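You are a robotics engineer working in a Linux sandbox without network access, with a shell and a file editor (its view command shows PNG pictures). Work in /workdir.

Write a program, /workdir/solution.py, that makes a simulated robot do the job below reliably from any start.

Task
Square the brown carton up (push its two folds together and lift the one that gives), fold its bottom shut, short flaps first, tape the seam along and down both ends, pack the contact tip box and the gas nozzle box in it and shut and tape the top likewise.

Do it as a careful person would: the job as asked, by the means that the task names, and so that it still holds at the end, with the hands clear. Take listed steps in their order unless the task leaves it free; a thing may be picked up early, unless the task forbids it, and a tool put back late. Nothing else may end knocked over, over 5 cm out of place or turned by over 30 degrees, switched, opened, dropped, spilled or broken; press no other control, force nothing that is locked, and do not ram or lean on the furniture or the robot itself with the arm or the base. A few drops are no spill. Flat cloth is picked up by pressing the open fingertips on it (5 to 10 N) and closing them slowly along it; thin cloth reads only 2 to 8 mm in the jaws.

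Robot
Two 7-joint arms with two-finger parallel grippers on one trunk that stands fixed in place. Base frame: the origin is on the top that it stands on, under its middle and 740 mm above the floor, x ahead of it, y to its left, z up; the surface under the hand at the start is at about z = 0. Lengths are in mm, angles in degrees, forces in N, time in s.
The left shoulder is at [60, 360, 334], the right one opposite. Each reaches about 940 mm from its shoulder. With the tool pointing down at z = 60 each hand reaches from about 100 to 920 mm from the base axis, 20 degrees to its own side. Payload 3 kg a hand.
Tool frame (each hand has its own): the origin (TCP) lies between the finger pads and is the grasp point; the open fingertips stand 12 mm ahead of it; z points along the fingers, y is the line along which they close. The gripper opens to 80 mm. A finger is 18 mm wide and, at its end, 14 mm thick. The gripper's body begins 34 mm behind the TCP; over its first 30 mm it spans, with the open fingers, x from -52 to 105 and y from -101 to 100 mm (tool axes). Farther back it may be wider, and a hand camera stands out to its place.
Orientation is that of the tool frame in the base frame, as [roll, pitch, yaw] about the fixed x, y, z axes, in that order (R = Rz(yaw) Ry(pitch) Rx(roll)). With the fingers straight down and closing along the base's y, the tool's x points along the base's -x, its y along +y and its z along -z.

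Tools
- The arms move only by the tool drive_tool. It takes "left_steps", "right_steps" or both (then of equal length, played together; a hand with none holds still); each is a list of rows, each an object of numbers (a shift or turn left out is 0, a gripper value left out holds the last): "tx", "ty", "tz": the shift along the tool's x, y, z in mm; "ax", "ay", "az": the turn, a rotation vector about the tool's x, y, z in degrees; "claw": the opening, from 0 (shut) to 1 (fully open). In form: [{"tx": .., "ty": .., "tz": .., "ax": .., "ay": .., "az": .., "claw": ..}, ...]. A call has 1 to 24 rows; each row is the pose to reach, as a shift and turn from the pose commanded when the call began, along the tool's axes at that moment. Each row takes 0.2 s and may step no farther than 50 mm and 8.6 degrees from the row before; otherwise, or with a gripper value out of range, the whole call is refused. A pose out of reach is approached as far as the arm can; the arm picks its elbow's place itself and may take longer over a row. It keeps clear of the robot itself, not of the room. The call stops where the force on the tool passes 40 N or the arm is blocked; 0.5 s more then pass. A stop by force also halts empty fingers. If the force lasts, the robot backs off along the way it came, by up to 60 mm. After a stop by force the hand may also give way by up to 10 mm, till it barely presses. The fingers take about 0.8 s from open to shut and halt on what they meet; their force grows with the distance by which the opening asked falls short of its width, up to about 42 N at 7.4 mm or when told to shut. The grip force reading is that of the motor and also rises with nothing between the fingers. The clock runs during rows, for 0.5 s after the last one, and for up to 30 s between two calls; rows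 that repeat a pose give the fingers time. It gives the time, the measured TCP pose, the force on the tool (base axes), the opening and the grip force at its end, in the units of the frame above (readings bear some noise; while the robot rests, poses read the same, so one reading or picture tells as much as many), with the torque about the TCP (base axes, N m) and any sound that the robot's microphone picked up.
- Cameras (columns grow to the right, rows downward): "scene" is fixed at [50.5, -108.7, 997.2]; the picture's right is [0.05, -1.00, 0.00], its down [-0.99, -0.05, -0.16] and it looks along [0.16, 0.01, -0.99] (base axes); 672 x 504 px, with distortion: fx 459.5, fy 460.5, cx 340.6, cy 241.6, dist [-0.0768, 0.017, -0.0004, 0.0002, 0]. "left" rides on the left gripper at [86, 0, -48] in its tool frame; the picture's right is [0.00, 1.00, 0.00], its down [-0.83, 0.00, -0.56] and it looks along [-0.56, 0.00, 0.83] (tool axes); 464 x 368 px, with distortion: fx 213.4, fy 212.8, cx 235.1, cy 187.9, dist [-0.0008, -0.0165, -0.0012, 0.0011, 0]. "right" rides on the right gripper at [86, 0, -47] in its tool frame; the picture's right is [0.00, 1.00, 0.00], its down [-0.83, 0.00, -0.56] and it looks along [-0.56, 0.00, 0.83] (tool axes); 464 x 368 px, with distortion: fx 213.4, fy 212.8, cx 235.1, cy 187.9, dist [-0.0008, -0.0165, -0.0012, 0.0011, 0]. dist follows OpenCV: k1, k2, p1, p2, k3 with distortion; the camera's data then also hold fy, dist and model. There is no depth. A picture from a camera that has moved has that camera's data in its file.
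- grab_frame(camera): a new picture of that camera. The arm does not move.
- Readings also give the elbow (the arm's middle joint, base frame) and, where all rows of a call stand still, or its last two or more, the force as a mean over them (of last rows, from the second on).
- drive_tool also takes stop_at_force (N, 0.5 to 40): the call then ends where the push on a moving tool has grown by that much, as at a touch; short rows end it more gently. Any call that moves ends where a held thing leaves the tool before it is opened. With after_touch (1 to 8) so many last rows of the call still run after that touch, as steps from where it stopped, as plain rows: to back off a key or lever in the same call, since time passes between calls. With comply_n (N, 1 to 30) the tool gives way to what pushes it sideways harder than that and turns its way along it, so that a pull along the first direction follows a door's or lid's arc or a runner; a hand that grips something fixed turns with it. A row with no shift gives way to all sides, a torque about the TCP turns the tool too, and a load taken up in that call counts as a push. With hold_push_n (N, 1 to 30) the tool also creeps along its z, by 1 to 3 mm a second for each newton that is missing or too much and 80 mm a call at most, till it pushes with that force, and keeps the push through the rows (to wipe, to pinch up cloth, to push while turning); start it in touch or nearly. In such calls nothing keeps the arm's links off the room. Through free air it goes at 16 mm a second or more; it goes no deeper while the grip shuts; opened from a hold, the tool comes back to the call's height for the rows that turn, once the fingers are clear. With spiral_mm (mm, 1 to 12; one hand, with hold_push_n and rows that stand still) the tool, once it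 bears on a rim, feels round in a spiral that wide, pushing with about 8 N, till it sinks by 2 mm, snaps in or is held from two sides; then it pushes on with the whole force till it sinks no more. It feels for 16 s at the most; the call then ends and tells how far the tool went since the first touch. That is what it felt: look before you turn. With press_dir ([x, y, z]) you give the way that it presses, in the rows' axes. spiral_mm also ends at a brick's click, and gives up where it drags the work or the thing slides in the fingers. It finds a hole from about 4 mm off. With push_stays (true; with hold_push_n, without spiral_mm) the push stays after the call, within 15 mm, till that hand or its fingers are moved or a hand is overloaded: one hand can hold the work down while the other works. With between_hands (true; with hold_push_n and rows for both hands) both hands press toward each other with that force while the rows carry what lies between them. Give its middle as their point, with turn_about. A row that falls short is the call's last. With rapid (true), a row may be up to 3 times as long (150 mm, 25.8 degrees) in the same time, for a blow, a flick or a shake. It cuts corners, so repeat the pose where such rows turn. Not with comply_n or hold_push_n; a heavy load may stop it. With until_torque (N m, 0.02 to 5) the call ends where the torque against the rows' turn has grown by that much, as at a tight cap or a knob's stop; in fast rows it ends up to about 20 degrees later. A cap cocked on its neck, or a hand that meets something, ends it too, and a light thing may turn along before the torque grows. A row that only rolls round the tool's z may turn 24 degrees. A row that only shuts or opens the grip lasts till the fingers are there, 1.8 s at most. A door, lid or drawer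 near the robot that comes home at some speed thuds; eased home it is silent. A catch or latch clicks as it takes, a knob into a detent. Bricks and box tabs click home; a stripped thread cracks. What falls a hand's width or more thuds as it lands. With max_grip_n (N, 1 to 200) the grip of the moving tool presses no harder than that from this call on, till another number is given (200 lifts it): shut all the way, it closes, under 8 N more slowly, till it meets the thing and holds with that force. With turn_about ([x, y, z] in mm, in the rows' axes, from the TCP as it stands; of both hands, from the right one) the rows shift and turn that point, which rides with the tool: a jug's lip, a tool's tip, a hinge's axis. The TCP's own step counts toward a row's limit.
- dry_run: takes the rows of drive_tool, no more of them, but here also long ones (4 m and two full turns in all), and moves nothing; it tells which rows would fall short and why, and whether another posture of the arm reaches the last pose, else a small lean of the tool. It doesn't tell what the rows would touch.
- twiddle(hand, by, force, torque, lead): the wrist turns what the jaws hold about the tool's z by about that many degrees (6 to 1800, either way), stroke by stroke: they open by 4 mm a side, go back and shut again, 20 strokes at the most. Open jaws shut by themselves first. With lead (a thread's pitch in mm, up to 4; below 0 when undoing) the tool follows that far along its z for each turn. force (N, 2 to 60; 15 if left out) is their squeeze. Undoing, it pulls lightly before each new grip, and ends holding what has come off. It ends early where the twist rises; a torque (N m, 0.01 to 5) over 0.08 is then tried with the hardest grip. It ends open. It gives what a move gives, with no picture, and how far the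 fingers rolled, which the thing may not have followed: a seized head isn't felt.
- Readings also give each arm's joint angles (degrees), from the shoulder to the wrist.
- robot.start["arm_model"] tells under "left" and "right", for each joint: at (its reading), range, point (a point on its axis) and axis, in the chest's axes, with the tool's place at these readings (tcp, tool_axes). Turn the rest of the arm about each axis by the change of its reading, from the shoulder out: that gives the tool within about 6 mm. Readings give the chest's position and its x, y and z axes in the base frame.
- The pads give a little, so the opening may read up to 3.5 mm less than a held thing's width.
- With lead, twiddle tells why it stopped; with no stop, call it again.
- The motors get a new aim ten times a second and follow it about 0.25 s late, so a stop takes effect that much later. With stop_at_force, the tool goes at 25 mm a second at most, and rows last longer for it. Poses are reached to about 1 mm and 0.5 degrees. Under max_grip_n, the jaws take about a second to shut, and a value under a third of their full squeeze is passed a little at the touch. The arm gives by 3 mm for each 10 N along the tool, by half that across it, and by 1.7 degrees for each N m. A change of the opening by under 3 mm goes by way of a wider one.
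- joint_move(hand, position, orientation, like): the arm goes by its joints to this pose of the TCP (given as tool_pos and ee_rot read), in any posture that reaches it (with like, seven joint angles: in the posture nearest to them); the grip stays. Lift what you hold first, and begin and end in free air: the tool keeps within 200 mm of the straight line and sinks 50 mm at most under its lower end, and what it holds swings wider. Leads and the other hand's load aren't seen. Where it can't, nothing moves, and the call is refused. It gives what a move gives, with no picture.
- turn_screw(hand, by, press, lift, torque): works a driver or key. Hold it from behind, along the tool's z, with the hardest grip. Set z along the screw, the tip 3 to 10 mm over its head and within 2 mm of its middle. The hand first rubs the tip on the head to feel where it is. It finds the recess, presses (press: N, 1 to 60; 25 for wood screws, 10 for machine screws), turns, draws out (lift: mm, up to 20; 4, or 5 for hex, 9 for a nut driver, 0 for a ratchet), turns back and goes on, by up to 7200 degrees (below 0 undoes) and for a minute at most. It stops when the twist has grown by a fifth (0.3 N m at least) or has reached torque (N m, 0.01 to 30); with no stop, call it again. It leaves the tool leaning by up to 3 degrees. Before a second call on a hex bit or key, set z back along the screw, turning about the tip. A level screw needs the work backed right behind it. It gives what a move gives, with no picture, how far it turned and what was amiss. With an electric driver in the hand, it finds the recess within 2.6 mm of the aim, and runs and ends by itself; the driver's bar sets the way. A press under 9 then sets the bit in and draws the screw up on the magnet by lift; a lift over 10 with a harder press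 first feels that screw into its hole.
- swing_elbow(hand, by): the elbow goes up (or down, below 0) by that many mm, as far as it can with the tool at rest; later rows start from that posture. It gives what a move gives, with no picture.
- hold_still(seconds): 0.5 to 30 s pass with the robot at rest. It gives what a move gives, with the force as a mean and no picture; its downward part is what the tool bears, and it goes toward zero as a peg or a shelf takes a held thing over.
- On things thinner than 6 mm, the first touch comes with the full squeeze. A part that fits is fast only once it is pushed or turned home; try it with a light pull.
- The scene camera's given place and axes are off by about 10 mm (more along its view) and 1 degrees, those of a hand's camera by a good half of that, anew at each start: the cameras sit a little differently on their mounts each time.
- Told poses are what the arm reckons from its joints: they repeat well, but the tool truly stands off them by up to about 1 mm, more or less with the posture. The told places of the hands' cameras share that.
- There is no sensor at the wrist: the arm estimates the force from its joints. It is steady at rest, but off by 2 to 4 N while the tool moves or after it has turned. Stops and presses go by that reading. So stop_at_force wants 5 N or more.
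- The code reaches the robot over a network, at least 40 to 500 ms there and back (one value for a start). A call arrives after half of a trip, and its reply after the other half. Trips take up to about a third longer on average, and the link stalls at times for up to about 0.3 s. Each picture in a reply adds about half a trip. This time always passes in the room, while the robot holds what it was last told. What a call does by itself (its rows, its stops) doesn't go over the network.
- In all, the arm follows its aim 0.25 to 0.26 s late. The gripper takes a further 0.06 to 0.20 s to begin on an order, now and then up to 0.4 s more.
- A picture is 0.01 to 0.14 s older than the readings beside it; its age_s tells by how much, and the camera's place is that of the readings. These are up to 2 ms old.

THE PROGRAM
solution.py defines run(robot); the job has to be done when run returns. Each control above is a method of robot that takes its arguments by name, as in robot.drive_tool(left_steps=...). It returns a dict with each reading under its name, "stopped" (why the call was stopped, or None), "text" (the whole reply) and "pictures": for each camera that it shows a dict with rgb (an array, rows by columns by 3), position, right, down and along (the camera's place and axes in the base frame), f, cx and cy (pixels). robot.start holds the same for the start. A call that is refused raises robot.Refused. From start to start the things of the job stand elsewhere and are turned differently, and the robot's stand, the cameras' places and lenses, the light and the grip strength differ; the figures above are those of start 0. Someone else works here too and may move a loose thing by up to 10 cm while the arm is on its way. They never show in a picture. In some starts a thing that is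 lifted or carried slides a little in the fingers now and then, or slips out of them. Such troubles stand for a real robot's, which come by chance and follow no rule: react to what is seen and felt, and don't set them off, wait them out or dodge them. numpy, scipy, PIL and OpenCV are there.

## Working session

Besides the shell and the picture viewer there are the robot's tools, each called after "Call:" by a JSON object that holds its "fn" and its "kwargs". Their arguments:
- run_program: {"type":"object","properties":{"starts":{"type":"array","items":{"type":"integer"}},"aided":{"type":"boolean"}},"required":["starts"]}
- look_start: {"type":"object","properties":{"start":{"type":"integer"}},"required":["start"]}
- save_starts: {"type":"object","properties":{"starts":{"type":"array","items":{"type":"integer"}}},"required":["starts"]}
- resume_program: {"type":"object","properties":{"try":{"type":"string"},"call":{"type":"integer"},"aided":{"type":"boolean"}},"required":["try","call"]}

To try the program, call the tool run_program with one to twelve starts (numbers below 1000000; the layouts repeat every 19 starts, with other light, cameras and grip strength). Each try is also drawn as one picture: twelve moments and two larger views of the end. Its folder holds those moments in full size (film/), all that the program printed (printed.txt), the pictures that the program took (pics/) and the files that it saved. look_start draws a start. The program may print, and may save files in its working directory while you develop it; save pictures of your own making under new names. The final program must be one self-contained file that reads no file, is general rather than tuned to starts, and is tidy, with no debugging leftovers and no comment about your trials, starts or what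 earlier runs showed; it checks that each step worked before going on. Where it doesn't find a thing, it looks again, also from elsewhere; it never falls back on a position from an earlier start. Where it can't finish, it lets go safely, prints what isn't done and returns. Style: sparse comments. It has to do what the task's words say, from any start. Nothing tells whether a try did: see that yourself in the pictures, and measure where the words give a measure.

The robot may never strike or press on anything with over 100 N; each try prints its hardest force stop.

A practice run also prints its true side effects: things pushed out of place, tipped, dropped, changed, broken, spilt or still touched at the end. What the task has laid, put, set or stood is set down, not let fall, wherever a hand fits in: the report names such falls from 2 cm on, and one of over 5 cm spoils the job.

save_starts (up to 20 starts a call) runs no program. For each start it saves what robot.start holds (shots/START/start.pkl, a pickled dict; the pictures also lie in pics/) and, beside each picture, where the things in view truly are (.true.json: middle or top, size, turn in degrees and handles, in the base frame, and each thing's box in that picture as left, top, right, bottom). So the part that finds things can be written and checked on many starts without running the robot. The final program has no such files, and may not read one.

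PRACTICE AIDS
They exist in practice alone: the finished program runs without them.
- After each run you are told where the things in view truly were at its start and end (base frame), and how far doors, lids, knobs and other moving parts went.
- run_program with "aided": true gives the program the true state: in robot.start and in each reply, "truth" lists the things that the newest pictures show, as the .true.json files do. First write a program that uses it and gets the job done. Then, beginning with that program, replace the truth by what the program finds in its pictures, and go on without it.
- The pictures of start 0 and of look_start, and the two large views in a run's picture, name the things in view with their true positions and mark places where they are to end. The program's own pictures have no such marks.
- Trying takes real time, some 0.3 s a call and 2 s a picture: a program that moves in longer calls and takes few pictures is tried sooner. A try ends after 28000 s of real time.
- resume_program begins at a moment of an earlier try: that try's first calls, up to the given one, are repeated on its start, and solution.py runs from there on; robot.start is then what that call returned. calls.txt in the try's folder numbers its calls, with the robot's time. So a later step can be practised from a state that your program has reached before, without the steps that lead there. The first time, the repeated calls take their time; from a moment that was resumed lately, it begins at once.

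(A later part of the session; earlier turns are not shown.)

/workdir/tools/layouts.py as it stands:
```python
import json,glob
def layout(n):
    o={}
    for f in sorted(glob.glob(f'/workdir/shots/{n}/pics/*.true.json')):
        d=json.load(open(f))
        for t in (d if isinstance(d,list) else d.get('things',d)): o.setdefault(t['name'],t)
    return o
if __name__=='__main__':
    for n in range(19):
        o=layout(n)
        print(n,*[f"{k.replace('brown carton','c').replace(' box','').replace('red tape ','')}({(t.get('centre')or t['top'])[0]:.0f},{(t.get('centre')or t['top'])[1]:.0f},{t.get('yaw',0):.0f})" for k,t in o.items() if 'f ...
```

```bash
cd /workdir && sed -n 296,312p src/e_job.py; cat src/d_eyes.py; ls runs/054_start2004 runs/054_start2010; ls runs/054_start2004/pics | tail -50 | tr '\n' ' '
```

```text
        for a, squeeze, tilt, z in ((2, 19, 3, 2), (6, 19, 3, 2), (12, 16, 3, 2), (20, 12, 3, 2.5), (30, 9, 5, 3), (45, 7, 10, 3.5),
                                    (60, 5, 17, 3.5), (72, 4, 24, 4), (84, 3, 33, 7), (96, 2, 38, 11)):
            C = mix(flat, tube, min(1, 1 - cos(a)))
            swing.append({lifter: far(C, 98.5 + 140 * cos(a) + 2 * sin(a) - squeeze / 2, 2 + 139 * sin(a)),
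                          stopper: near(C, squeeze / 2 - 100 - 3 * sin(a), z, tilt), 'step': 6, 'turn': 2})
        return [{lifter: far(flat, 258, 100), stopper: near(flat, -118, 100), 'claw': 60}, self.still(CARTON, *ARMS),
                {lifter: far(flat, 256, 22), stopper: near(flat, -116, 16), 'step': 25},
                {lifter: far(flat, 255, 7), stopper: near(flat, -115, 2.5), 'step': 4},
                {lifter: far(flat, 238, 7), stopper: near(flat, -100, 2), 'step': 4}, *swing,
                {lifter: over(102, -2), stopper: near(tube, -118, 14, 38), 'step': 4},
                {stopper: [near(tube, -155, 25, 35), near(tube, -185, 90, 25)], 'step': 15},
                {lifter: [over(a) for a in (112, 122, 128)], 'step': 8},
                {lifter: over(138), 'step': 3, 'stop_at_force': 15},
                {lifter: [over(a, (135 - a) / 2) for a in (125, 110, 90)] + [over(85, 60)], 'step': 8}]

    def square(self):
        for _ in range(4):
# ---------------------------------------------------------------- finding things

CARTON, GUN = 'brown carton', 'red tape gun'
BOXES = ('contact tip box', 'gas nozzle box')
SIZE = {BOXES[0]: (70, 45, 28), BOXES[1]: (90, 35, 35), GUN: (307, 125, 58), CARTON: (340, 233, 13)}
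GUN_PARTS = [(38, 10, 106, 106, 56), (-88, -18, 130, 24, 44), (115, -35, 80, 56, 54)]
ROLLER = (141, -50, 29)
RIM = {'bottom up': 162, 'upright': 94}
SHAPES = {BOXES[0]: [Prism('blue box', rectangle(70, 45), 0, 28, 4)], BOXES[1]: [Prism('yellow box', rectangle(90, 35), 0, 35, 4)],
          GUN: [Prism('roll', disc(54.5, 38, 10), 5, 54.4, 3), Prism('red', disc(36.4, 38, 10), 53.5, 56.4, 3),
                Prism('red', rectangle(127.5, 22, -90.7, -17.2), 14, 43, 5)]}
PAD = [(9, 44, 7.6), (9, 47, -7), (0, 37.7, 5)]
LOOKOUTS = [[(380, 230, 430, -10, 20), (400, 250, 430, -10, 10)], [(460, 470, 400, 190, 5), (430, 450, 420, 180, 5)],
            [(400, 200, 400, 215, 0), (430, 220, 420, 200, 0)]]


def outline(name):
    return np.array([(x, y, 0) for x in (-1, -.5, 0, .5, 1) for y in (-1, 0, 1)]) * SIZE[name] / 2


def shear(axis, by):
    T = np.eye(4)
    T[0, axis] = np.radians(by)
    return tr(-74 * T[0, 2]) @ T


class Eyes(Arms):
    def __init__(self, robot):
        super().__init__(robot)
        self.at, self.stance, self.flaps, self.bottom, self.skew = {}, 'flat', np.zeros(4), 0, 0
        self.views = []
        self.mounts = np.zeros((len(CAMERAS), 6))
        self.knowledge = np.diag(1 / np.square([6, 6, 10, .7, .7, .7] + [3.5, 3.5, 7, .45, .45, .45] * 2))

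    def note(self, name, pose):
        size = SIZE[name]
        if name == CARTON and self.stance != 'flat':
            size = (208, 233, 148) if self.stance == 'lying' else (208, 148, RIM[self.stance] + 71 * cos(self.flaps.min()))
        self.at[name] = pose
        parts = GUN_PARTS if name == GUN else [(0, 0, *size)]
        self.things[name] = [(pose @ tr(x, y, size[2] / 2), np.array(size) / 2) for x, y, *size in parts]

    def obstacles(self, but):
        """Points on the bench that belong to something else."""
        ring = np.c_[disc(1, n=18), np.zeros(18)]
        points = [ring * 52] + [shoulder(a) * [1, 1, 0] + ring * 85 for a in ARMS] + [self.clutter]
        return np.vstack(points + [carry(self.at[n], outline(n)) for n in self.things if n != but])

    def on_bench(self, p, margin):
        return p[0] < self.edge - margin

    def body(self):
        """Spheres that cover the robot as it stands."""
        found = [np.c_[np.linspace(a, b, n), np.full(n, r)] for (a, b, r), n in zip(POSTS, (2, 4, 30, 2, 2))]
        for arm in ARMS:
            half = self.width(arm) / 2
            fingers = [(7, 0, s * (half + y), z, r) for s in (1, -1) for y, z, r in ((7, 3, 13), (11, -11, 14), (17, -26, 16))]
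            found.append(np.column_stack(balls(arm, self.joints(arm), table=np.vstack([BALLS[:-2], STUMP, fingers]))))
        found = np.vstack(found)
        return found[:, :3], found[:, 3]

    def look(self, *cameras):
        self.views = []
        for camera in cameras:
            picture = self.robot.grab_frame(camera=camera)['pictures'][camera]
            self.views.append(View(camera, picture, self.mounts[CAMERAS.index(camera)], *self.body()))
        return self.views

    def sight_pads(self, arm, views):
        """Corrects a hand camera's mount by where its pictures show the tips and sides of the open finger pads."""
        views, k = [v for v in views if v.camera == arm], CAMERAS.index(arm)
        light = np.log(np.max([(v.rgb[..., 1] + 8) / np.median(v.rgb[..., 1] + 8) for v in views], 0))
        soft, view, seen = cv2.GaussianBlur(light, (0, 0), 7), views[-1], []
        marks = carry(self.pose(arm), [np.array(PAD) * (1, s, 1) for s in (1, -1)])
        for (u, v), s in zip(view.project(marks)[0].mean(1).astype(int), (1, -1)):
            v, u = np.add(np.unravel_index(soft[v - 30:v + 50, u - 45:u + 45].argmin(), (80, 90)), (v - 30, u - 45))
            blobs = cv2.connectedComponents(cv2.morphologyEx(np.uint8(light < soft[v, u] + .38), cv2.MORPH_OPEN, np.ones((4, 4), np.uint8)))[1]
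            rows, columns = np.nonzero(blobs == blobs[v, u])
            if not 900 < len(rows) < 3400:
                return
            seen += [np.percentile(rows, 2), *np.percentile(columns, (50 + 49 * s, 50 - 49 * s))]
        def miss(change):
            mount = self.mounts[k] + change[6 * k:6 * k + 6]
            return view.pixels(carry(inv(view.told @ tr(mount[:3]) @ rot(mount[3:])), marks))[:, (0, 1, 2), (1, 0, 0)].ravel() - seen
        root = np.linalg.cholesky(self.knowledge).T
        found = least_squares(lambda c: np.r_[2 * np.arcsinh(miss(c) / 2.5), root @ c], np.zeros(len(root)), max_nfev=30)
        self.debug = miss(found.x)
        self.mounts += found.x.reshape(-1, 6)
        self.knowledge = found.jac.T @ found.jac

    def shape(self, name):
        """A thing's parts; of a carton with bent flaps only the walls count, and the room above them is left open."""
        if name != CARTON:
            return SHAPES[name]
        if self.stance == 'flat':
            return [Prism('flat', rectangle(336, 233), 1, 12)]
        if self.stance == 'lying':
            return [Prism('card', rectangle(208, 233), 0, 148)]
        plan, rim = rectangle(208, 148), RIM[self.stance]
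        if self.flaps.max() == 0:
            return [Prism('card', plan, 0, rim + 70)]
        return [Prism('card', plan, 0, rim - 4), Prism('card', plan, rim - 4, rim + 80, 1e3)]

    def rough(self, name, chart, near):
        """Where a thing stands on the chart, to a few millimetres."""
        parts = [p for p in self.shape(name) if len(p.points)]
        terms = [(chart.evidence(p.kind, p.low, p.high), p.plan, .5) for p in parts]
        bonus = 0 if near is None else -np.linalg.norm(chart.cells - near[:2, 3], axis=2) / 2000
        if name in BOXES:
            for kind, blur, enough in ((parts[0].kind[:-4], 5, .1), ('ground', 14, .35)):
                share = cv2.GaussianBlur(chart.evidence(kind, 15, 15, -1), (0, 0), blur) / 2 + .5
                bonus = bonus + ramp(share, 0, enough) - 1
        yaws = range(0, 360, 6) if name == GUN else range(0, 180, 6 if name in BOXES else 3)
        if name == CARTON and self.stance != 'flat':
            yaws = heading(near) + np.arange(-45, 46, 3)
        return chart.match(terms, yaws, bonus)

    def refine(self, name, views, pose, learn):
        """Fits a thing to the pictures: its pose, its skew, and how well it fits."""
        boxy = name == CARTON and self.stance != 'flat'
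        frame = lambda x: pose @ place(*x[:3]) @ shear(1 + (self.stance == 'lying'), x[3])
        x, share, count, change, knowledge = fit(views, self.shape(name), frame, (40, 40, 20, 6 if boxy else .01), self.knowledge)
        if learn and share > .6 and count > 60:
            self.mounts += change.reshape(-1, 6)
            self.knowledge = knowledge
        return pose @ place(*x[:3]), x[3], share * min(1, count / 20)

    def slot_side(self, views, pose):
        """The flat carton's frame, turned so that the slots in its upper layer lie toward -x."""
        dark = np.zeros(2)
        points = np.array([[(s * 30 + x, y, 12) for x in np.arange(-16, 17, 2.)] for s in (-1, 1) for y in (-104, -88, -72, -56, 56, 72, 88, 104)])
        for view in views:
            u, _, seen = view.project(carry(pose, points))
            level = np.log(sample(view.rgb, u).sum(2) + 10)
            whole = seen.all(1) & (sample(view.kinds['flat'], u).mean(1) > .6)
            dark += ((np.median(level, 1) - level[:, 4:-4].min(1)) * whole).reshape(2, -1).sum(1)
        return pose @ rz(180 * (dark[1] > dark[0]))

    def find(self, name, views, chart=None, least=.5):
        """Notes where these pictures show a thing; False if they do not. A poor fit is tried again with the hands' cameras alone."""
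        near = self.at.get(name)
        if chart is None:
            reach = 130 + max(SIZE[name]) / 2
            chart = Chart(views, near[:2, 3] - reach, near[:2, 3] + reach)
        pose, score = self.rough(name, chart, near)
        found = [self.refine(name, views, T, False) for T in ([pose] if near is None else [pose, near] if score > .3 else [near])]
        pose, _, share = max(found, key=lambda f: f[2] + .1 * (near is not None and all(np.less(gap(near, f[0]), (10, 5)))))
        self.debug = score, share
        close = [v for v in views if v.camera != 'scene']
        if name != CARTON and share < .7 and 0 < len(close) < len(views):
            if self.find(name, close, Chart(close, chart.cells[0, 0], chart.cells[-1, -1]), max(share, least)):
                return True
        if share < least:
            return False
        if name == CARTON:
            pose, self.skew, _ = self.refine(name, views, pose, True)
        if near is not None and name != GUN and gap(near, pose)[1] > 90:
            pose = pose @ rz(180)
        if name == CARTON and self.stance == 'flat' and near is None:
            pose = self.slot_side(views, pose)
        self.note(name, pose)
        return True

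    def spot(self, name, *cameras):
        return self.find(name, self.look(*cameras))

    def flap_angles(self):
        """For each flap, the least angle at which no picture shows the background through it."""
        angles = np.zeros(4)
        spots = np.stack(np.meshgrid(np.linspace(-1, 1, 13), (45, 55, 65), np.arange(0, 66, 5)), -1).reshape(-1, 14, 3)
        across, inward, up = spots[..., 0], spots[..., 1] * sin(spots[..., 2]), spots[..., 1] * cos(spots[..., 2])
        for k, (turn, out, half, foot) in enumerate(((0, 100, 62, -4), (180, 100, 62, -4), (90, 70, 94, 0), (-90, 70, 94, 0))):
            T = self.at[CARTON] @ shear(1, self.skew) @ rz(turn) @ tr(0, 0, RIM[self.stance] + foot)
            through = 0
            for view in self.views:
                u, _, seen = view.project(carry(T, np.dstack([out - inward, across * half, up])))
                card = cv2.morphologyEx(view.kinds['card'], cv2.MORPH_CLOSE, np.ones((9, 9), np.uint8))
                through = np.maximum(through, (seen & (sample(cv2.dilate(card, np.ones((4, 4), np.uint8)), u) < .3)).sum(0))
            angles[k] = 5 * np.r_[through < 3, True].argmax()
        return angles

    def tape_runs(self, stance):
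        """How far the tape runs unbroken from the middle of the seam toward and down each end."""
        s, y = np.meshgrid(np.arange(-170, 171, 2.), (-52, -9, 9, 52))
        wall = np.abs(s) > 104
        points, normals = np.dstack([s.clip(-104, 104), y, 3 + wall * (104 - np.abs(s))]), np.dstack([np.sign(s) * wall, 0 * s, ~wall])
        F, taped = self.at[CARTON] @ tr(0, 0, RIM[stance]), np.abs(np.abs(s[1:3]) - 104) < 7
        for view in self.views:
            u, far, seen = view.project(carry(F, points))
            seen &= ((carry(inv(F), view.pose()[:3, 3]) - points) * normals).sum(2) > .15 * far
            warmth = sample(view.kinds['warmth'], u)
            if seen[::3].any():
                taped |= seen[1:3] & (warmth[1:3] > np.median(warmth[::3][seen[::3]]) + 9)
        taped = taped.all(0)
        return np.array([2 * np.cumprod(taped[85::way]).sum() - 104 for way in (1, -1)])

    def in_carton(self, name, views):
        """Whether these pictures show a box's colour on the carton's floor."""
        floor = np.stack(np.meshgrid(np.arange(-90, 91, 3.), np.arange(-60, 61, 3.), 25), -1).reshape(41, -1, 3)
        count = 0
        for view in views:
            u, _, seen = view.project(carry(self.at[CARTON], floor))
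            count = max(count, (seen & (sample(view.kinds[SHAPES[name][0].kind[:-4]], u) > .6)).sum())
        self.debug = count
        return count > 12

    def spot_hold(self, arm, name, hold):
        """The hold as it is now, from how the hand's camera sees the gun's roll or handle; None if it does not."""
        if name != GUN:
            return hold
        views, found, part = self.look(arm), [], SHAPES[GUN][0 if hold[0, 0] > 0 else 2]
        for x, z, droop, loose in [(0, 0, 0, .01)] + [(x, z, d, 5) for x in (0, 14, -12) for z in (0, -12) for d in (0, 15, -10)]:
            slip = lambda v: about(hold, tr(x + v[0], v[3], z + v[1]) @ ry(droop + v[2]))
            values, share = fit(views, [part], lambda v: self.pose(arm) @ inv(hold) @ slip(v), (20, loose, 20, 1), None,
                                (40, 25, 15, 9, 6, 4, 4))[:2]
            found.append((share - loose / 50, inv(slip(values * (1, 1, 1, 0))) @ hold))
            if found[-1][0] > .65:
                break
        share, now = max(found, key=lambda f: f[0])
        moved = np.abs(carry(hold @ inv(now), ROLLER) - ROLLER)
        self.debug = share
        return None if share < .45 else hold if moved[0] < 3 and moved[2] < 7 else now

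    def lookout(self, k):
        for arm in ARMS:
            side = SIDE[arm]
            self.perform(lambda x, y, z, yaw, tilt: [{arm: down([x, y * side, z], yaw * side, tilt), 'claw': 80}], LOOKOUTS[k], 6)
        return self.look(*CAMERAS)

    def chart_bench(self, chart):
        """Notes the bench's edges, the walls behind them, the leaflet's stand and what else lies about."""
        free = chart.evidence('bench', 0, 0)
        xs, ys = chart.cells[:, 0, 0], chart.cells[0, :, 1]
        deep = xs[(free[:, np.abs(ys) < 600] > .5).mean(1) > .2]
        self.edge = deep.max()
        wide = ys[(free[(xs > 0) & (xs < self.edge)] > 0).mean(0) > .25]
        self.bounds = np.array([[-350 if deep.min() > -150 else -280, wide.min()], [self.edge if self.edge > 600 else 800, wide.max()]])
        beyond = self.edge + 420 if self.edge < 600 else -550
        for y in self.bounds[:, 1]:
            if abs(y) < 830:
                self.room[f'wall fittings {y}'] = (tr(beyond, y, 300), np.array([300, 150, 400]))
        if deep.min() < -150:
            self.room['back of the bench'] = (tr(-305, 0, 130), np.array([200, 900, 130]))
        if self.edge > 600:
            terms = [(chart.evidence('paper', 0, 0), rectangle(130, 420, -29), .8),
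                     (chart.evidence('paper', 200, 200) / 3, rectangle(40, 420, 52), 0),
                     (chart.evidence('card', 100, 100, -1) + 1, rectangle(130, 380, -20), 0)]
            vacant = to_box(np.dstack([chart.cells, 0 * free]), self.at[CARTON], np.array(SIZE[CARTON]) / 2) > 100
            stand, score = chart.match(terms, range(-32, 33, 3), vacant * (xs[:, None] > 150) - 1.)
            if score > .25:
                self.room['leaflet'] = (stand @ tr(0, 0, 128) @ ry(36), np.array([8, 215, 160]))
        clear = sum(seen * sample(v.kinds['bench'], u) for v in chart.views for u, _, seen in [v.project(chart.layer(0))]) > .7
        taken = cv2.morphologyEx(np.uint8(~clear), cv2.MORPH_OPEN, np.ones((4, 4), np.uint8)) > 0
        points = np.c_[chart.cells[::3, ::3][taken[::3, ::3]], np.zeros(taken[::3, ::3].sum())]
        keep = (points[:, 0] > 0) & (points[:, 0] < self.edge - 20) & (np.abs(points[:, 1]) < 650)
        keep &= np.min([np.linalg.norm(points[:, :2] - (x, y), axis=1) - r for x, y, r in ((0, 0, 80), (40, 360, 120), (40, -360, 120))], 0) > 0
        for name in self.things:
            keep &= to_box(points, self.at[name], np.array(SIZE[name]) / 2) > 25
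        self.clutter = points[keep]

    def survey(self):
        """Looks the bench over from high up and notes all that is on it."""
        self.room['unseen'] = (tr(500, 0, 130), np.array([330, 900, 130]))
        views = [v for k in range(len(LOOKOUTS)) for v in self.lookout(k) if v.camera != 'scene' or k == 1]
        for arm in ARMS:
            self.sight_pads(arm, views)
        chart = Chart(views, (-460, -860), (800, 860))
        for name in (CARTON, GUN, *BOXES):
            if not self.find(name, views, chart):
                self.search(name)
        self.chart_bench(chart)
        del self.room['unseen']

    def search(self, name, needed=True):
        """Looks for a thing all over the bench, from here and from the lookouts."""
        for k in (None, 2, 0, 1):
            views = self.look(*CAMERAS) if k is None else self.lookout(k)
            if self.find(name, views, Chart(views, (-200, -760), (self.edge + 40, 760))):
                return True
        if needed:
            raise Trouble(f'cannot see the {name}')

    def view_script(self, arm, turn, far):
        T = self.at[CARTON]
        high = {'flat': 230, 'lying': 300, 'bottom up': 340, 'upright': 290}[self.stance]
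        return [{arm: tr(T[:3, 3]) @ rz(SIDE[arm] * turn) @ down([far, 0, high], 180, -10), 'claw': 80}]

    def suppose(self, stance, pose):
        if stance != self.stance:
            self.stance, self.flaps = stance, np.full(4, 90. * (stance == 'bottom up' and self.stance == 'upright'))
        self.note(CARTON, pose)

    def watch(self, *guesses):
        """Looks at the carton from both sides; of several guesses at its stance and pose, keeps the first that fits."""
        guesses = guesses or [(self.stance, self.at[CARTON])]
        self.suppose(*guesses[0])
        for arm in sorted(ARMS, key=lambda a: np.linalg.norm(self.aim[a][:2, 3] - self.at[CARTON][:2, 3])):
            self.perform(self.view_script, [(arm, turn, far) for turn, far in ((60, 220), (45, 220), (75, 200), (45, 280))], 6)
        views = self.look(*CAMERAS)
        for guess in guesses:
            self.suppose(*guess)
            if self.find(CARTON, views):
                return
        self.suppose(*guesses[0])
        self.search(CARTON)
runs/054_start2004:
calls.txt
film
film.png
pics
printed.txt
solution.py

runs/054_start2010:
calls.txt
film
film.png
pics
printed.txt
solution.py
206_right.json 206_right.png 211_scene.json 211_scene.png 212_left.json 212_left.png 213_right.json 213_right.png 220_scene.json 220_scene.png 221_left.json 221_left.png 222_right.json 222_right.png 229_scene.json 229_scene.png 230_left.json 230_left.png 231_right.json 231_right.png 242_scene.json 242_scene.png 243_left.json 243_left.png 244_right.json 244_right.png 245_scene.json 245_scene.png 246_left.json 246_left.png 247_right.json 247_right.png 252_scene.json 252_scene.png 253_left.json 253_left.png 254_right.json 254_right.png 261_scene.json 261_scene.png 262_left.json 262_left.png 263_right.json 263_right.png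 270_scene.json 270_scene.png 271_left.json 271_left.png 272_right.json 272_right.png 
```

```bash
cd /workdir && for s in 2004 2010; do echo == $s; awk '{printf "%s:%d%s ", $1, $2, substr($4,1,1)} ' runs/054_start$s/calls.txt | cut -c500-; echo; done; head -5 runs/054_start2004/calls.txt; grep -v -E '(drive_tool|joint_move|grab_frame)$' runs/054_start2004/calls.txt runs/054_start2010/calls.txt; cat src/b_arms.py; cat tools/build.py
```

```text
== 2004
:137g 73:137g 74:139d 75:141d 76:143d 77:144d 78:145d 79:147d 80:148d 81:150d 82:152d 83:154d 84:156d 85:158d 86:159d 87:161d 88:163d 89:166d 90:168d 91:173d 92:174d 93:176j 94:177d 95:179j 96:183j 97:185j 98:185g 99:186g 100:186g 101:188d 102:193j 103:194j 104:197j 105:198g 106:200d 107:202j 108:205j 109:207j 110:209d 111:210j 112:213j 113:214g 114:214g 115:215g 116:217d 117:220j 118:222j 119:224j 120:225j 121:228j 122:228g 123:231d 124:233j 125:236j 126:238j 127:239d 128:241j 129:244j 130:244g 131:245g 132:246g 133:246g 134:247g 135:247g 136:249d 137:250j 138:252d 139:253j 140:253g 141:254g 142:254g 143:256d 144:260j 145:261j 146:262d 147:266j 148:266g 149:267g 150:267g 151:269d 152:271j 153:274j 154:275d 155:278j 156:280j 157:281g 158:281g 159:282g 160:284d 161:289j 162:290j 163:294j 164:299j 165:302j 166:303d 167:307j 168:308d 169:311j 170:312g 171:312g 172:313g 173:313g 174:314g 175:314g 176:316d 177:318j 178:319d 179:320j 180:320g 181:321g 182:322g 183:323d 184:325j 185:328j 186:329d 187:331j 188:334j 189:334g 190:335g 191:335g 192:337d 193:340j 194:342j 195:343d 196:346j 197:349j 198:349g 199:350g 200:350g 201:353d 202:357j 203:362j 204:365j 205:368j 206:369d 207:372j 208:374d 209:377j 210:377g 211:378g 212:378g 213:379g 214:380g 215:380g 216:382d 217:383j 218:384d 219:386j 220:386g 221:387g 222:387g 223:389d 224:391j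 225:394j 226:395d 227:397j 228:400j 229:401g 230:401g 231:402g 232:403d 233:406j 234:409j 235:410d 236:412j 237:415j 238:416g 239:416g 240:417g 241:419d 242:423j 243:428j 244:431j 245:434j 

== 2010
 74:115j 75:116j 76:118j 77:118g 78:118g 79:120d 80:122d 81:123d 82:128d 83:130d 84:132d 85:133d 86:134j 87:135d 88:138j 89:138g 90:139g 91:139g 92:142j 93:143d 94:146j 95:146g 96:146g 97:148d 98:149d 99:150d 100:152d 101:153d 102:154d 103:156j 104:157d 105:160j 106:160g 107:160g 108:160g 109:163d 110:167j 111:171j 112:171g 113:171g 114:173d 115:174d 116:176d 117:177d 118:178d 119:179d 120:180d 121:182d 122:183d 123:185d 124:186d 125:188d 126:189d 127:191d 128:193d 129:195d 130:197d 131:201d 132:202d 133:204j 134:205d 135:208j 136:208g 137:208g 138:208g 139:210d 140:214j 141:215j 142:218j 143:218g 144:219d 145:220j 146:223j 147:224d 148:225j 149:228j 150:228g 151:228g 152:228g 153:230d 154:233j 155:234j 156:237j 157:238j 158:238g 159:240d 160:242j 161:243d 162:245j 163:247j 164:247g 165:248g 166:248g 167:250d 168:252j 169:253j 170:256j 171:257j 172:257g 173:259d 174:262j 175:263d 176:264j 177:267j 178:267g 179:267g 180:267g 181:269d 182:272j 183:273j 184:276j 185:277j 186:277g 187:278d 188:279j 189:282j 190:283d 191:284j 192:287j 193:287g 194:287g 195:287g 196:291j 197:294j 198:295d 199:298j 200:299d 201:301j 202:302g 203:302g 204:302g 205:304d 206:307j 207:308j 208:311j 209:312j 210:312g 211:313d 212:316j 213:318j 214:319d 215:322j 216:322g 217:322g 218:323g 219:325d 220:328j 221:331j 222:332j 223:332g 224:334d 225:337j 226:338j 227:340d 228:343j 229:343g 230:343g 231:343g 232:345d 233:348j 234:351j 235:352j 236:352g 237:354d 238:357j 239:358j 240:360d 241:363j 242:363g 243:363g 244:363g 245:365d 246:368j 247:371j 248:372j 249:372g 250:374d 251:377j 252:379j 253:380d 254:383j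 255:383g 256:383g 257:383g 258:386j 259:389j 260:390d 261:392j 262:393d 263:396j 264:396g 265:396g 266:396g 267:398d 268:401j 269:403j 270:406j 271:407j 272:407g 273:408d 274:411j 275:413j 276:414d 277:417j 278:417g 279:417g 280:417g 281:419d 282:422j 283:426j 284:427j 285:427g 286:429d 287:432j 288:433j 289:434d 290:437j 291:437g 292:438g 293:438g 294:439d 295:442j 296:446j 297:447j 298:447g 299:449d 300:452j 301:453j 302:454d 303:457j 304:458g 305:458g 306:458g 307:460d 308:463j 309:466j 310:467j 311:467g 312:469d 313:472j 314:473j 315:474d 316:478j 317:478g 318:478g 319:478g 320:481j 321:484j 

1 0.9 s drive_tool
2 2.9 s joint_move
3 4.0 s drive_tool
4 6.5 s joint_move
5 6.8 s grab_frame
# ---------------------------------------------------------------- moving

POSTS = (((0, 0, 0), (0, 0, 40), 55), ((-100, 0, 98), (45, 0, 98), 30), ((0, 0, 0), (-170, 0, 1000), 30),
         ((-15, 360, 20), (60, 360, 20), 100), ((-15, -360, 20), (60, -360, 20), 100))


class Arms:
    """Plans and makes the moves. `room` and `things` are the boxes to keep clear of."""

    def __init__(self, robot):
        self.robot, self.now = robot, robot.start
        self.aim = {a: self.pose(a) for a in ARMS}
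        self.load, self.shunned, self.lifted = {a: [] for a in ARMS}, {a: [] for a in ARMS}, {a: REST for a in ARMS}
        self.room, self.things, self.target, self.heard = {}, {}, None, ''
        self.bounds, self.edge = np.array([[-280, -690], [740, 690.]]), 750
        self.rng = np.random.default_rng(0)

    def pose(self, arm):
        T = tr(self.now[arm + '_tool_pos'])
        T[:3, :3] = Rotation.from_euler('xyz', self.now[arm + '_ee_rot'], degrees=True).as_matrix()
        return T

    def joints(self, arm):
        return np.array(self.now[arm + '_joint angles'], float)

    def width(self, arm):
        return self.now[arm + '_grip_width']

    def lag(self, arm):
        """How far the tool is held back from its aim (base axes)."""
        return self.pose(arm)[:3, 3] - self.aim[arm][:3, 3]

    def distances(self, arm, Q, working=False, other=True, inside=None):
        """The arm's distance to each obstacle (last axis); a working hand may touch the bench and its target.

        With `inside`, a line that far inside the bench's edge counts as an obstacle to what the hand holds."""
        C, R = balls(arm, Q, self.load[arm])
        n, q = HAND if working else len(R), self.joints(OTHER[arm])
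        found = [np.minimum(C[..., :2] - self.bounds[0], self.bounds[1] - C[..., :2]).min(-1), C[..., :n, 2]]
        found += [to_segment(C, a, b) - radius for a, b, radius in POSTS] + [to_box(C, *box) for box in self.room.values()]
        for name, boxes in self.things.items():
            m = WRIST - 2 if working and name == self.target else len(R)
            found += [to_box(C[..., :m, :], *box) + 20 * (np.arange(m) >= n) for box in boxes]
        found = [(d - R[:d.shape[-1]]).min(-1) for d in found]
        found += [apart(C[..., 13:, :], R[13:], C[..., :3, :], R[:3]),
                  apart(C[..., 9:, :], R[9:], *balls(arm, Q, table=STUMP)) - 18,
                  apart(C, R, *balls(OTHER[arm], q, table=STUMP)) - 22]
        if other:
            found.append(apart(C, R, *balls(OTHER[arm], q, self.load[OTHER[arm]])) - 8)
        if inside is not None:
            found.append(self.edge - inside - C[..., len(BALLS):, 0].mean(-1))
        return np.stack(found, -1)

    def clearance(self, arm, Q, working=False, other=True):
        return self.distances(arm, Q, working, other).min(-1)

    def merit(self, arm, P, other):
        """Worst of joint leeway (degrees) and clearance (in 2 mm) along tracked paths."""
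        jump = np.abs(np.diff(P, axis=1, prepend=P[:, :1])).max((1, 2))
        return np.minimum(np.minimum(leeway(P).min(1), (44 - jump) / 2.5), self.clearance(arm, P, True, other).min(1) / 2)

    def options(self, arm, path, other):
        """Joint paths along a tool path, the best first."""
        Q = postures(arm, path[0])
        if len(Q):
            Q = Q[(leeway(Q) > 1) & (self.clearance(arm, Q, True, other) > -20)]
        q = self.joints(arm)
        d, t = gap(self.aim[arm], path[0])
        if d < 400 and t < 120:
            lead = track(arm, q, rows_of({arm: [self.aim[arm], path[0]]}, 30, 8)[arm])
            if leeway(lead).min() > 1:
                Q = np.vstack([Q, lead[:, -1]])
        if not len(Q):
            return np.zeros(0), np.zeros((0, len(path), 7))
        P = track(arm, Q, path)
        miss = np.abs(frames(arm, P)[..., 7, :3, 3] - np.array(path)[:, :3, 3]).max((1, 2))
        merit = np.where(miss < 3, self.merit(arm, P, other), -50)
        value = np.minimum(merit, 12 + merit / 10) - np.abs(P[:, 0] - q).max(1) / 90 * np.clip(merit / 12, 0, 1)
        for bad in self.shunned[arm]:
            value -= 8 * (np.abs(P[:, 0] - bad).max(1) < 25)
        order = np.argsort(-value)[:40]
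        return value[order] + 1, P[order]

    def choose(self, ways):
        """The postures from which the arms can best follow these ways together, and their worth."""
        rows = rows_of({a: w[:1] + w for a, w in ways.items()}, 30, 9)
        found = {a: self.options(a, rows[a], len(ways) == 1) for a in ways}
        if not all(len(v) for v, _ in found.values()):
            return -99, None
        if len(ways) == 1:
            (arm, (value, P)), = found.items()
            return value[0], {arm: P[0]}
        (lv, LP), (rv, RP) = found['left'], found['right']
        (LC, LR), (RC, RR) = balls('left', LP, self.load['left']), balls('right', RP, self.load['right'])
        best = (-99, 0, 0)
        for i in range(len(lv)):
            if lv[i] + 3 < best[0]:
                break
            room = np.minimum(apart(LC[i, :, :WRIST], LR[:WRIST], RC, RR),
                              apart(LC[i], LR, RC[:, :, :WRIST], RR[:WRIST])).min(1) / 2
            value = np.minimum(np.minimum(rv, lv[i]), room) + (np.minimum(rv, 14) + min(lv[i], 14)) / 10
            best = max(best, (value.max(), i, value.argmax()))
        return best[0] - 1, {'left': LP[best[1]], 'right': RP[best[2]]}

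    def free(self, arm, A, B, ends):
        """What share of each straight joint move from A to B stays clear; less is asked near an end that is close to something."""
        A, B = np.broadcast_arrays(np.array(A, ndmin=2), np.array(B, ndmin=2))
        n = int(np.abs(A - B).max() / 5) + 1
        share, live = np.zeros(len(A)), np.arange(len(A))
        for first in range(1, n + 1, 4):
            s = np.arange(first, min(first + 4, n + 1)) / n
            L = A[live, None] + (B - A)[live, None] * s[:, None]
            need = 30
            for q, have, inside in ends:
                need = np.minimum(need, have - 3 + np.abs(L - q).max(-1, keepdims=True) * (1 / 3 - have.clip(None, 0) / 60))
            count = np.cumprod((self.distances(arm, L, inside=inside) >= need).all(-1), 1).sum(1)
            share[live] = (first - 1 + count) / n
            live = live[count == len(s)]
            if not len(live):
                break
        return share

    def exits(self, arm, q, ends):
        """Clear ways out of a posture on which the tool rises and draws away from its shoulder."""
        T, found = frames(arm, q)[7], []
        out = (T[:3, 3] - shoulder(arm)) * [1, 1, 0]
        out /= np.linalg.norm(out)
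        for way in ((0, 0, 1), out + (0, 0, 1), out + (0, 0, .3), (1, 0, .4), -T[:3, 2]):
            P = np.vstack([q, track(arm, q, [tr(np.array(way) * d) @ T for d in range(25, 201, 25)])[0, 1::2]])
            n = np.cumprod((self.free(arm, P[:-1], P[1:], ends) == 1) & (leeway(P[1:]) > 3)).sum()
            found += [list(P[:k + 1]) for k in range(1, n + 1)]
        return found

    def route(self, arm, goal, inside):
        """Joint waypoints to the goal, from two random trees that grow toward each other."""
        start = self.joints(arm)
        ends = [(q, self.distances(arm, q, inside=inside), inside) for q in (start, goal)]
        if self.free(arm, start, goal, ends)[0] == 1:
            return [start, goal]
        weight = np.array([1, 1.5, 1, 1.5, .5, .5, .3])
        trees = [[[q]] + self.exits(arm, q, ends) for q in (start, goal)]
        for spread in (0, 20, 30, 30, 40, 40, 50, 50, 60, 60, 70, 70, 70)[:5 if inside else None]:
            for tree in trees if spread else ():
                roots = [tree[i * (i % 4 > 0)] for i in self.rng.integers(len(tree), size=120)]
                A = np.array([r[-1] for r in roots])
                B = A + (REST - A) * self.rng.uniform(-1, 1, (len(A), 1)).clip(0) * [.6, 1, 1, 1, 1, 1, .2]
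                B = np.clip(B + self.rng.uniform(-1, 1, A.shape) * spread / weight.clip(.6), LOW + 8, HIGH - 8)
                share = self.free(arm, A, B, ends)
                tree += [r + [a + (b - a) * s] for r, a, b, s in zip(roots, A, B, share) if s > .3]
            tips = [np.array([r[-1] for r in tree]) for tree in trees]
            cost = [np.array([np.linalg.norm(np.diff(r, axis=0) * weight, axis=1).sum() for r in t]) for t in trees]
            total = (cost[0][:, None] + cost[1]) * 15 / max(spread, 15)
            total += np.linalg.norm((tips[0][:, None] - tips[1]) * weight, axis=-1)
            total *= self.rng.uniform(1, 1 + spread / 50, total.shape)
            I, J = np.unravel_index(np.argsort(total, axis=None)[:300], total.shape)
            ok = self.free(arm, tips[0][I], tips[1][J], ends) == 1
            if ok.any():
                way, short = trees[0][I[ok.argmax()]] + trees[1][J[ok.argmax()]][::-1], [start]
                while len(way) > 1:
                    seen = self.free(arm, way[0], way[1:], ends) == 1
                    way = way[1 + max(np.flatnonzero(seen), default=0):]
                    short.append(way[0])
                return short
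        return None

    def swing(self, arm, A, B):
        """One straight joint move, in pieces if the robot will not take it whole; False if it ends elsewhere."""
        span = np.abs(B - A).max()
        P = frames(arm, A + (B - A) * np.linspace(0, 1, 12)[:, None])[:, 7]
        p = P[:, :3, 3]
        if to_segment(p, p[0], p[-1]).max() < 150 and min(p[0, 2], p[-1, 2]) - p[:, 2].min() < 35:
            angles = Rotation.from_matrix(P[-1, :3, :3]).as_euler('xyz', degrees=True)
            try:
                self.now = self.robot.joint_move(hand=arm, position=p[-1].tolist(), orientation=angles.tolist(),
                                                 like=B.tolist())
                self.aim[arm] = P[-1] if gap(P[-1], self.pose(arm))[0] < 4 else self.pose(arm)
                span = 0
            except self.robot.Refused:
                if span < 30:
                    self.drive(**{arm: list(P[2::3])})
                    span = 0
        if span:
            return self.swing(arm, A, (A + B) / 2) and self.swing(arm, self.joints(arm), B)
        if self.now['stopped']:
            raise Trouble(f'the {arm} arm ran into something')
        return np.abs(self.joints(arm) - B).max() < 15

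    def reach(self, arm, goal):
        """Takes the arm to a posture through free air; a load stays as far from the bench's edge as it can."""
        for _ in range(4):
            if np.abs(self.joints(arm) - goal).max() < 1:
                return True
            ways = (self.route(arm, goal, inside) for inside in (110, 60, 0) * bool(len(self.load[arm])) + (None,))
            way = next(filter(None, ways), None)
            if way is None:
                return False
            if all(self.swing(arm, self.joints(arm), B) for B in way[1:]):
                return True
        return False

    def enter(self, goals):
        """Takes the arms to these postures, the one with more room first; a posture that fails is shunned."""
        for arm in sorted(goals, key=lambda a: -self.clearance(a, goals[a])):
            other = OTHER[arm]
            blocked = self.clearance(arm, goals[arm]) < min(20, self.clearance(arm, goals[arm], other=False))
            if blocked and np.abs(self.joints(other) - goals.get(other, REST)).max() > 15 or not self.reach(arm, goals[arm]):
                waits = [self.lifted[other], REST] if len(self.load[other]) else [REST]
                if not (any(self.reach(other, q) and self.reach(arm, goals[arm]) for q in waits) and
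                        (other not in goals or self.reach(other, goals[other]))):
                    self.shunned[arm].append(goals[arm])
                    return False
        return True

    def select(self, write, variants, enough=11):
        """The variant of a script that the arms follow best, its worth and their joint paths.

        A script is a list of stages, each the arguments of a drive or a check to call; the first gives the start."""
        found = [(None, -99, None)]
        for variant in variants:
            script = write(*variant)
            ways = {a: [script[0][a]] for a in ARMS if a in script[0]}
            for stage in script[1:]:
                if not callable(stage):
                    parts = {a: listed(stage.get(a, w[-1])) for a, w in ways.items()}
                    for a, part in parts.items():
                        ways[a] += part + part[-1:] * (max(map(len, parts.values())) - len(part))
            found.append((variant, *self.choose(ways)))
            if found[-1][1] > enough:
                break
        return max(found, key=lambda f: f[1])

    def perform(self, write, variants, enough=11):
        """Plays the best variant, written anew after each check; None if a check or a drive fails."""
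        for _ in range(4):
            variant, worth, plan = self.select(write, variants, enough)
            if worth < -2:
                raise Trouble('the arms cannot follow the planned move')
            script = write(*variant)
            if 'claw' in script[0]:
                self.drive(claw=script[0]['claw'], **{a: self.aim[a] for a in plan})
            if self.enter({a: P[0] for a, P in plan.items()}):
                break
        else:
            raise Trouble('no free way for the arms')
        self.shunned = {a: [] for a in ARMS}
        for i in range(1, len(script)):
            if not (script[i]() if callable(script[i]) else self.drive(**script[i])):
                if not callable(script[i]) and not self.now['stopped']:
                    self.shunned = {a: [plan[a][0]] if a in plan else [] for a in ARMS}
                return None
            if callable(script[i]):
                script = write(*variant)
        return variant

    def drive(self, step=40, turn=8, claw=None, dwell=0, **more):
        """Drives left= and/or right= through their waypoints; False if stopped on the way."""
        ways = {a: more.pop(a) for a in ARMS if a in more}
        rows = rows_of({a: [self.aim[a]] + listed(w) for a, w in ways.items()}, step, turn)
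        rows = {a: r + r[-1:] * dwell for a, r in rows.items()}
        for i in range(0, max(map(len, rows.values())), 24):
            steps = {}
            for a, r in rows.items():
                moves = [inv(self.aim[a]) @ T for T in r[i:i + 24]]
                grip = {} if claw is None else {'claw': (claw[a] if isinstance(claw, dict) else claw) / 80}
                steps[a + '_steps'] = [dict(zip(('tx', 'ty', 'tz', 'ax', 'ay', 'az'),
                                                np.r_[D[:3, 3], turn_of(D)].tolist()), **grip) for D in moves]
            self.now = self.robot.drive_tool(**steps, **more)
            self.heard += str(self.now.get('heard') or '')
            for a, r in rows.items():
                self.aim[a] = r[i:i + 24][-1]
            if self.now['stopped'] or any(gap(self.pose(a), self.aim[a])[0] > 20 for a in rows):
                self.aim.update({a: self.pose(a) for a in rows})
                return 'stop_at_force' in more
        return True

    def grip(self, arm, width, **more):
        self.drive(claw=width, **{arm: self.aim[arm]}, **more)
        return self.width(arm)
import sys,glob,re
src='\n\n'.join(open(f).read().strip('\n')+'\n' for f in sorted(glob.glob('/workdir/src/[a-z]_*.py')))
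if sys.argv[1]=='final':
    src=re.sub(r'^ *self\.debug = .*\n','',src,flags=re.M)
else:
    d=open('/workdir/tools/dev.py').read()
    cut=lambda a,b:d[d.index(a):d.index(b) if b else None]
    src+='\nimport sys,glob,os,time,threading,pickle\n'+cut('np.set_printoptions','class Fake')+cut('class Spy','def true_hold')+cut('def flat_from','def prior')+cut('def true_pose','def trial')+cut('class Watched',None)
    src+='def run(robot):watched(robot,%s,%s)\n'%tuple(sys.argv[2:4])
open('/workdir/solution.py','w').write(src);compile(src,'s','exec');print(len(src.split('\n')),'lines')
```

```bash
cd /workdir && sed -n '/^class Watched/,$p' tools/dev.py; sed -n '/^class Spy/,/^def true_hold/p' tools/dev.py; cat runs/054_start2010/pics/*scene.json | tail -1 | head -c 900; ls runs/054_start2010/pics | grep png | tr '\n' ' ' | cut -c1-1500; ls runs/054_start2004/pics | grep png | tr '\n' ' ' | cut -c1-1500
```

```text
class Watched(Job):
    """own eyes; logs how they differ from the truth, keeps the pictures"""
    count=0;truth={}
    def look(s,*cams):
        r0=s.robot;pics,t={},{}
        class R:
            def grab_frame(_,camera):
                r=r0.grab_frame(camera=camera);pics[camera]=r['pictures'][camera];t.update({x['name']:x for x in r.get('truth',[])});return r
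        s.robot=R()
        try:v=Job.look(s,*cams)
        finally:s.robot=r0
        s.count+=1;s.truth=t if s.at else {**s.truth,**t}
        pickle.dump(dict(what=sys._getframe(1).f_code.co_name,pics=pics,truth=t,now={k:v for k,v in s.now.items() if k not in('pictures','truth')},at=dict(s.at),stance=s.stance,flaps=s.flaps.copy(),bottom=s.bottom,hold=dict(s.hold),held=dict(s.held),mounts=s.mounts.copy(),knowledge=s.knowledge),open(f'look{s.count:03d}.pkl','wb'))
        return v
    def find(s,name,views,*a):
        ok=Job.find(s,name,views,*a);f=s.flaps.copy();p=true_pose(s.truth,name,s);s.tf=s.flaps.round();s.flaps[:]=f;T=s.at.get(name)
        print(f'   see#{s.count}',name[:7],s.stance if name==CARTON else'',''.join(v.camera[0] for v in views),'%.2f %.2f'%s.debug,f'{T[:2,3]} {heading(T):.1f}' if ok else'LOST','' if p is None or T is None else f'err {T[:2,3]-p[:2,3]} {wrap(heading(T)-heading(p),180):.1f}',
              *([s.tf,'skew %.0f'%s.skew]+[f"{v['now']:.0f}" for k,v in s.truth.items() if 'right wall' in k] if name==CARTON else[]))
        return ok
    def survey(s):Job.survey(s);print('   edge',s.edge,s.bounds.ravel(),{k:v[0][:2,3].round() for k,v in s.room.items()},s.mounts.ravel())
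    def flap_angles(s):a=Job.flap_angles(s);print('   flaps',a);return a
    def tape_runs(s,st):a=Job.tape_runs(s,st);print('   TAPE',st,a);return a
    def in_carton(s,*a):r=Job.in_carton(s,*a);print('   in carton',s.debug);return r
    def feel(s,*a):
        c=Job.feel(s,*a)
        def check():r=c();print('   trim',s.trim);return r
        return check
    def spot_hold(s,arm,name,hold):
        H=Job.spot_hold(s,arm,name,hold)
        if name==GUN:
            d=s.truth.get(name);o=''
            if d:
                c,h=carry(hold@inv(s.pose(arm)),[d['centre'],d['handles'][0]]);v=c-h;o=f'true {c-[0,0,29]} {-np.degrees(np.arctan2(v[2],v[0])):.0f}'
            D=None if H is None else hold@inv(H)
            print(f'   hold#{s.count} {s.debug:.2f}','LOST' if H is None else f'{carry(D,(0,0,29))-(0,0,29)} {turn_of(D)[1]:.0f}',o)
        return H
    def steps(s):
        def wrap_(name,step):
            def go():print('=====',name,'%.0f'%s.now['time'],time.strftime('%X'),flush=True);step()
            return name,go
        return [wrap_(*x) for x in Job.steps(s)[:s.last]]
    def attempt(s,*a):
        t=Job.attempt(s,*a)
        if t:
            import traceback;print('TROUBLE',t,[f'{f.name}' for f in traceback.extract_tb(t.__traceback__)][1:]);print('TROUBLE',t,file=sys.__stdout__)
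        return t
def watched(robot,last=99,limit=3600):
    sys.stdout=open('log.txt','w',buffering=1);guard(limit);patch();j=Watched(Spy(robot));j.last=last
    try:j.do_all()
    except Exception as e:
        import traceback;traceback.print_exc(file=sys.stdout);print('CRASH',repr(e),file=sys.__stdout__)
    print('cpu %.0f MB %d'%(time.process_time(),__import__('resource').getrusage(0).ru_maxrss//1000))
class Spy:
    def __init__(s,r):s.r=r;s.start=r.start;s.Refused=r.Refused
    def __getattr__(s,n):
        f=getattr(s.r,n)
        def g(**k):
            try:return f(**k)
            except s.Refused as e:print('REFUSED',n,k.get('hand'),np.round(k.get('like',0)),e);raise
        return g
def true_hold(j,t,arm,hold):
{"position": [354.1, 115.3, 1085.8], "right": [0.2381, 0.9712, 0.0], "down": [0.9562, -0.2344, -0.1752], "along": [-0.1702, 0.0417, -0.9845], "f": 522.0, "cx": 340.6, "cy": 241.6, "fy": 523.1, "dist": [-0.0768, 0.017, -0.0004, 0.0002, 0], "model": "radial", "age_s": 0.118}{"position": [354.1, 115.3, 1085.8], "right": [0.2381, 0.9712, 0.0], "down": [0.9562, -0.2344, -0.1752], "along": [-0.1702, 0.0417, -0.9845], "f": 522.0, "cx": 340.6, "cy": 241.6, "fy": 523.1, "dist": [-0.0768, 0.017, -0.0004, 0.0002, 0], "model": "radial", "age_s": 0.124}{"position": [354.1, 115.3, 1085.8], "right": [0.2381, 0.9712, 0.0], "down": [0.9562, -0.2344, -0.1752], "along": [-0.1702, 0.0417, -0.9845], "f": 522.0, "cx": 340.6, "cy": 241.6, "fy": 523.1, "dist": [-0.0768, 0.017, -0.0004, 0.0002, 0], "model": "radial", "age_s": 0.103}{"position": [354.1, 115.3, 1085.8], "right": [0.2381, 0.9712, 0.0], "down": [0.9000_left.png 000_right.png 000_scene.png 006_scene.png 007_left.png 008_right.png 022_scene.png 023_left.png 024_right.png 030_scene.png 031_left.png 032_right.png 042_right.png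 043_left.png 044_right.png 047_right.png 071_left.png 095_right.png 096_scene.png 109_scene.png 110_left.png 111_right.png 115_right.png 117_scene.png 128_scene.png 129_left.png 130_right.png 135_left.png 136_right.png 162_scene.png 163_left.png 164_right.png 169_scene.png 176_scene.png 177_left.png 178_right.png 184_scene.png 190_scene.png 191_left.png 192_right.png 198_scene.png 204_scene.png 205_left.png 206_right.png 212_scene.png 219_scene.png 220_left.png 221_right.png 228_scene.png 229_left.png 230_right.png 236_scene.png 242_scene.png 243_left.png 244_right.png 249_scene.png 255_scene.png 256_left.png 257_right.png 262_scene.png 268_scene.png 269_left.png 270_right.png 275_scene.png 281_scene.png 282_left.png 283_right.png 290_scene.png 291_left.png 292_right.png 298_scene.png 304_scene.png 305_left.png 306_right.png 311_scene.png 317_scene.png 318_left.png 319_right.png 324_scene.png 330_scene.png 331_left.png 332_right.png 337_scene.png 343_scene.png 344_left.png 345_right.png 
000_left.png 000_right.png 000_scene.png 006_scene.png 007_left.png 008_right.png 022_scene.png 023_left.png 024_right.png 030_scene.png 031_left.png 032_right.png 043_right.png 067_right.png 068_scene.png 082_scene.png 083_left.png 084_right.png 092_left.png 093_right.png 123_scene.png 124_left.png 125_right.png 131_scene.png 140_scene.png 141_left.png 142_right.png 150_scene.png 159_scene.png 160_left.png 161_right.png 162_scene.png 163_left.png 164_right.png 169_scene.png 170_left.png 171_right.png 177_scene.png 178_left.png 179_right.png 187_scene.png 188_left.png 189_right.png 201_scene.png 202_left.png 203_right.png 204_scene.png 205_left.png 206_right.png 211_scene.png 212_left.png 213_right.png 220_scene.png 221_left.png 222_right.png 229_scene.png 230_left.png 231_right.png 242_scene.png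 243_left.png 244_right.png 245_scene.png 246_left.png 247_right.png 252_scene.png 253_left.png 254_right.png 261_scene.png 262_left.png 263_right.png 270_scene.png 271_left.png 272_right.png 
```

```bash
cd /workdir && python3 tools/build.py dev 6 330
```

```text
1774 lines
```

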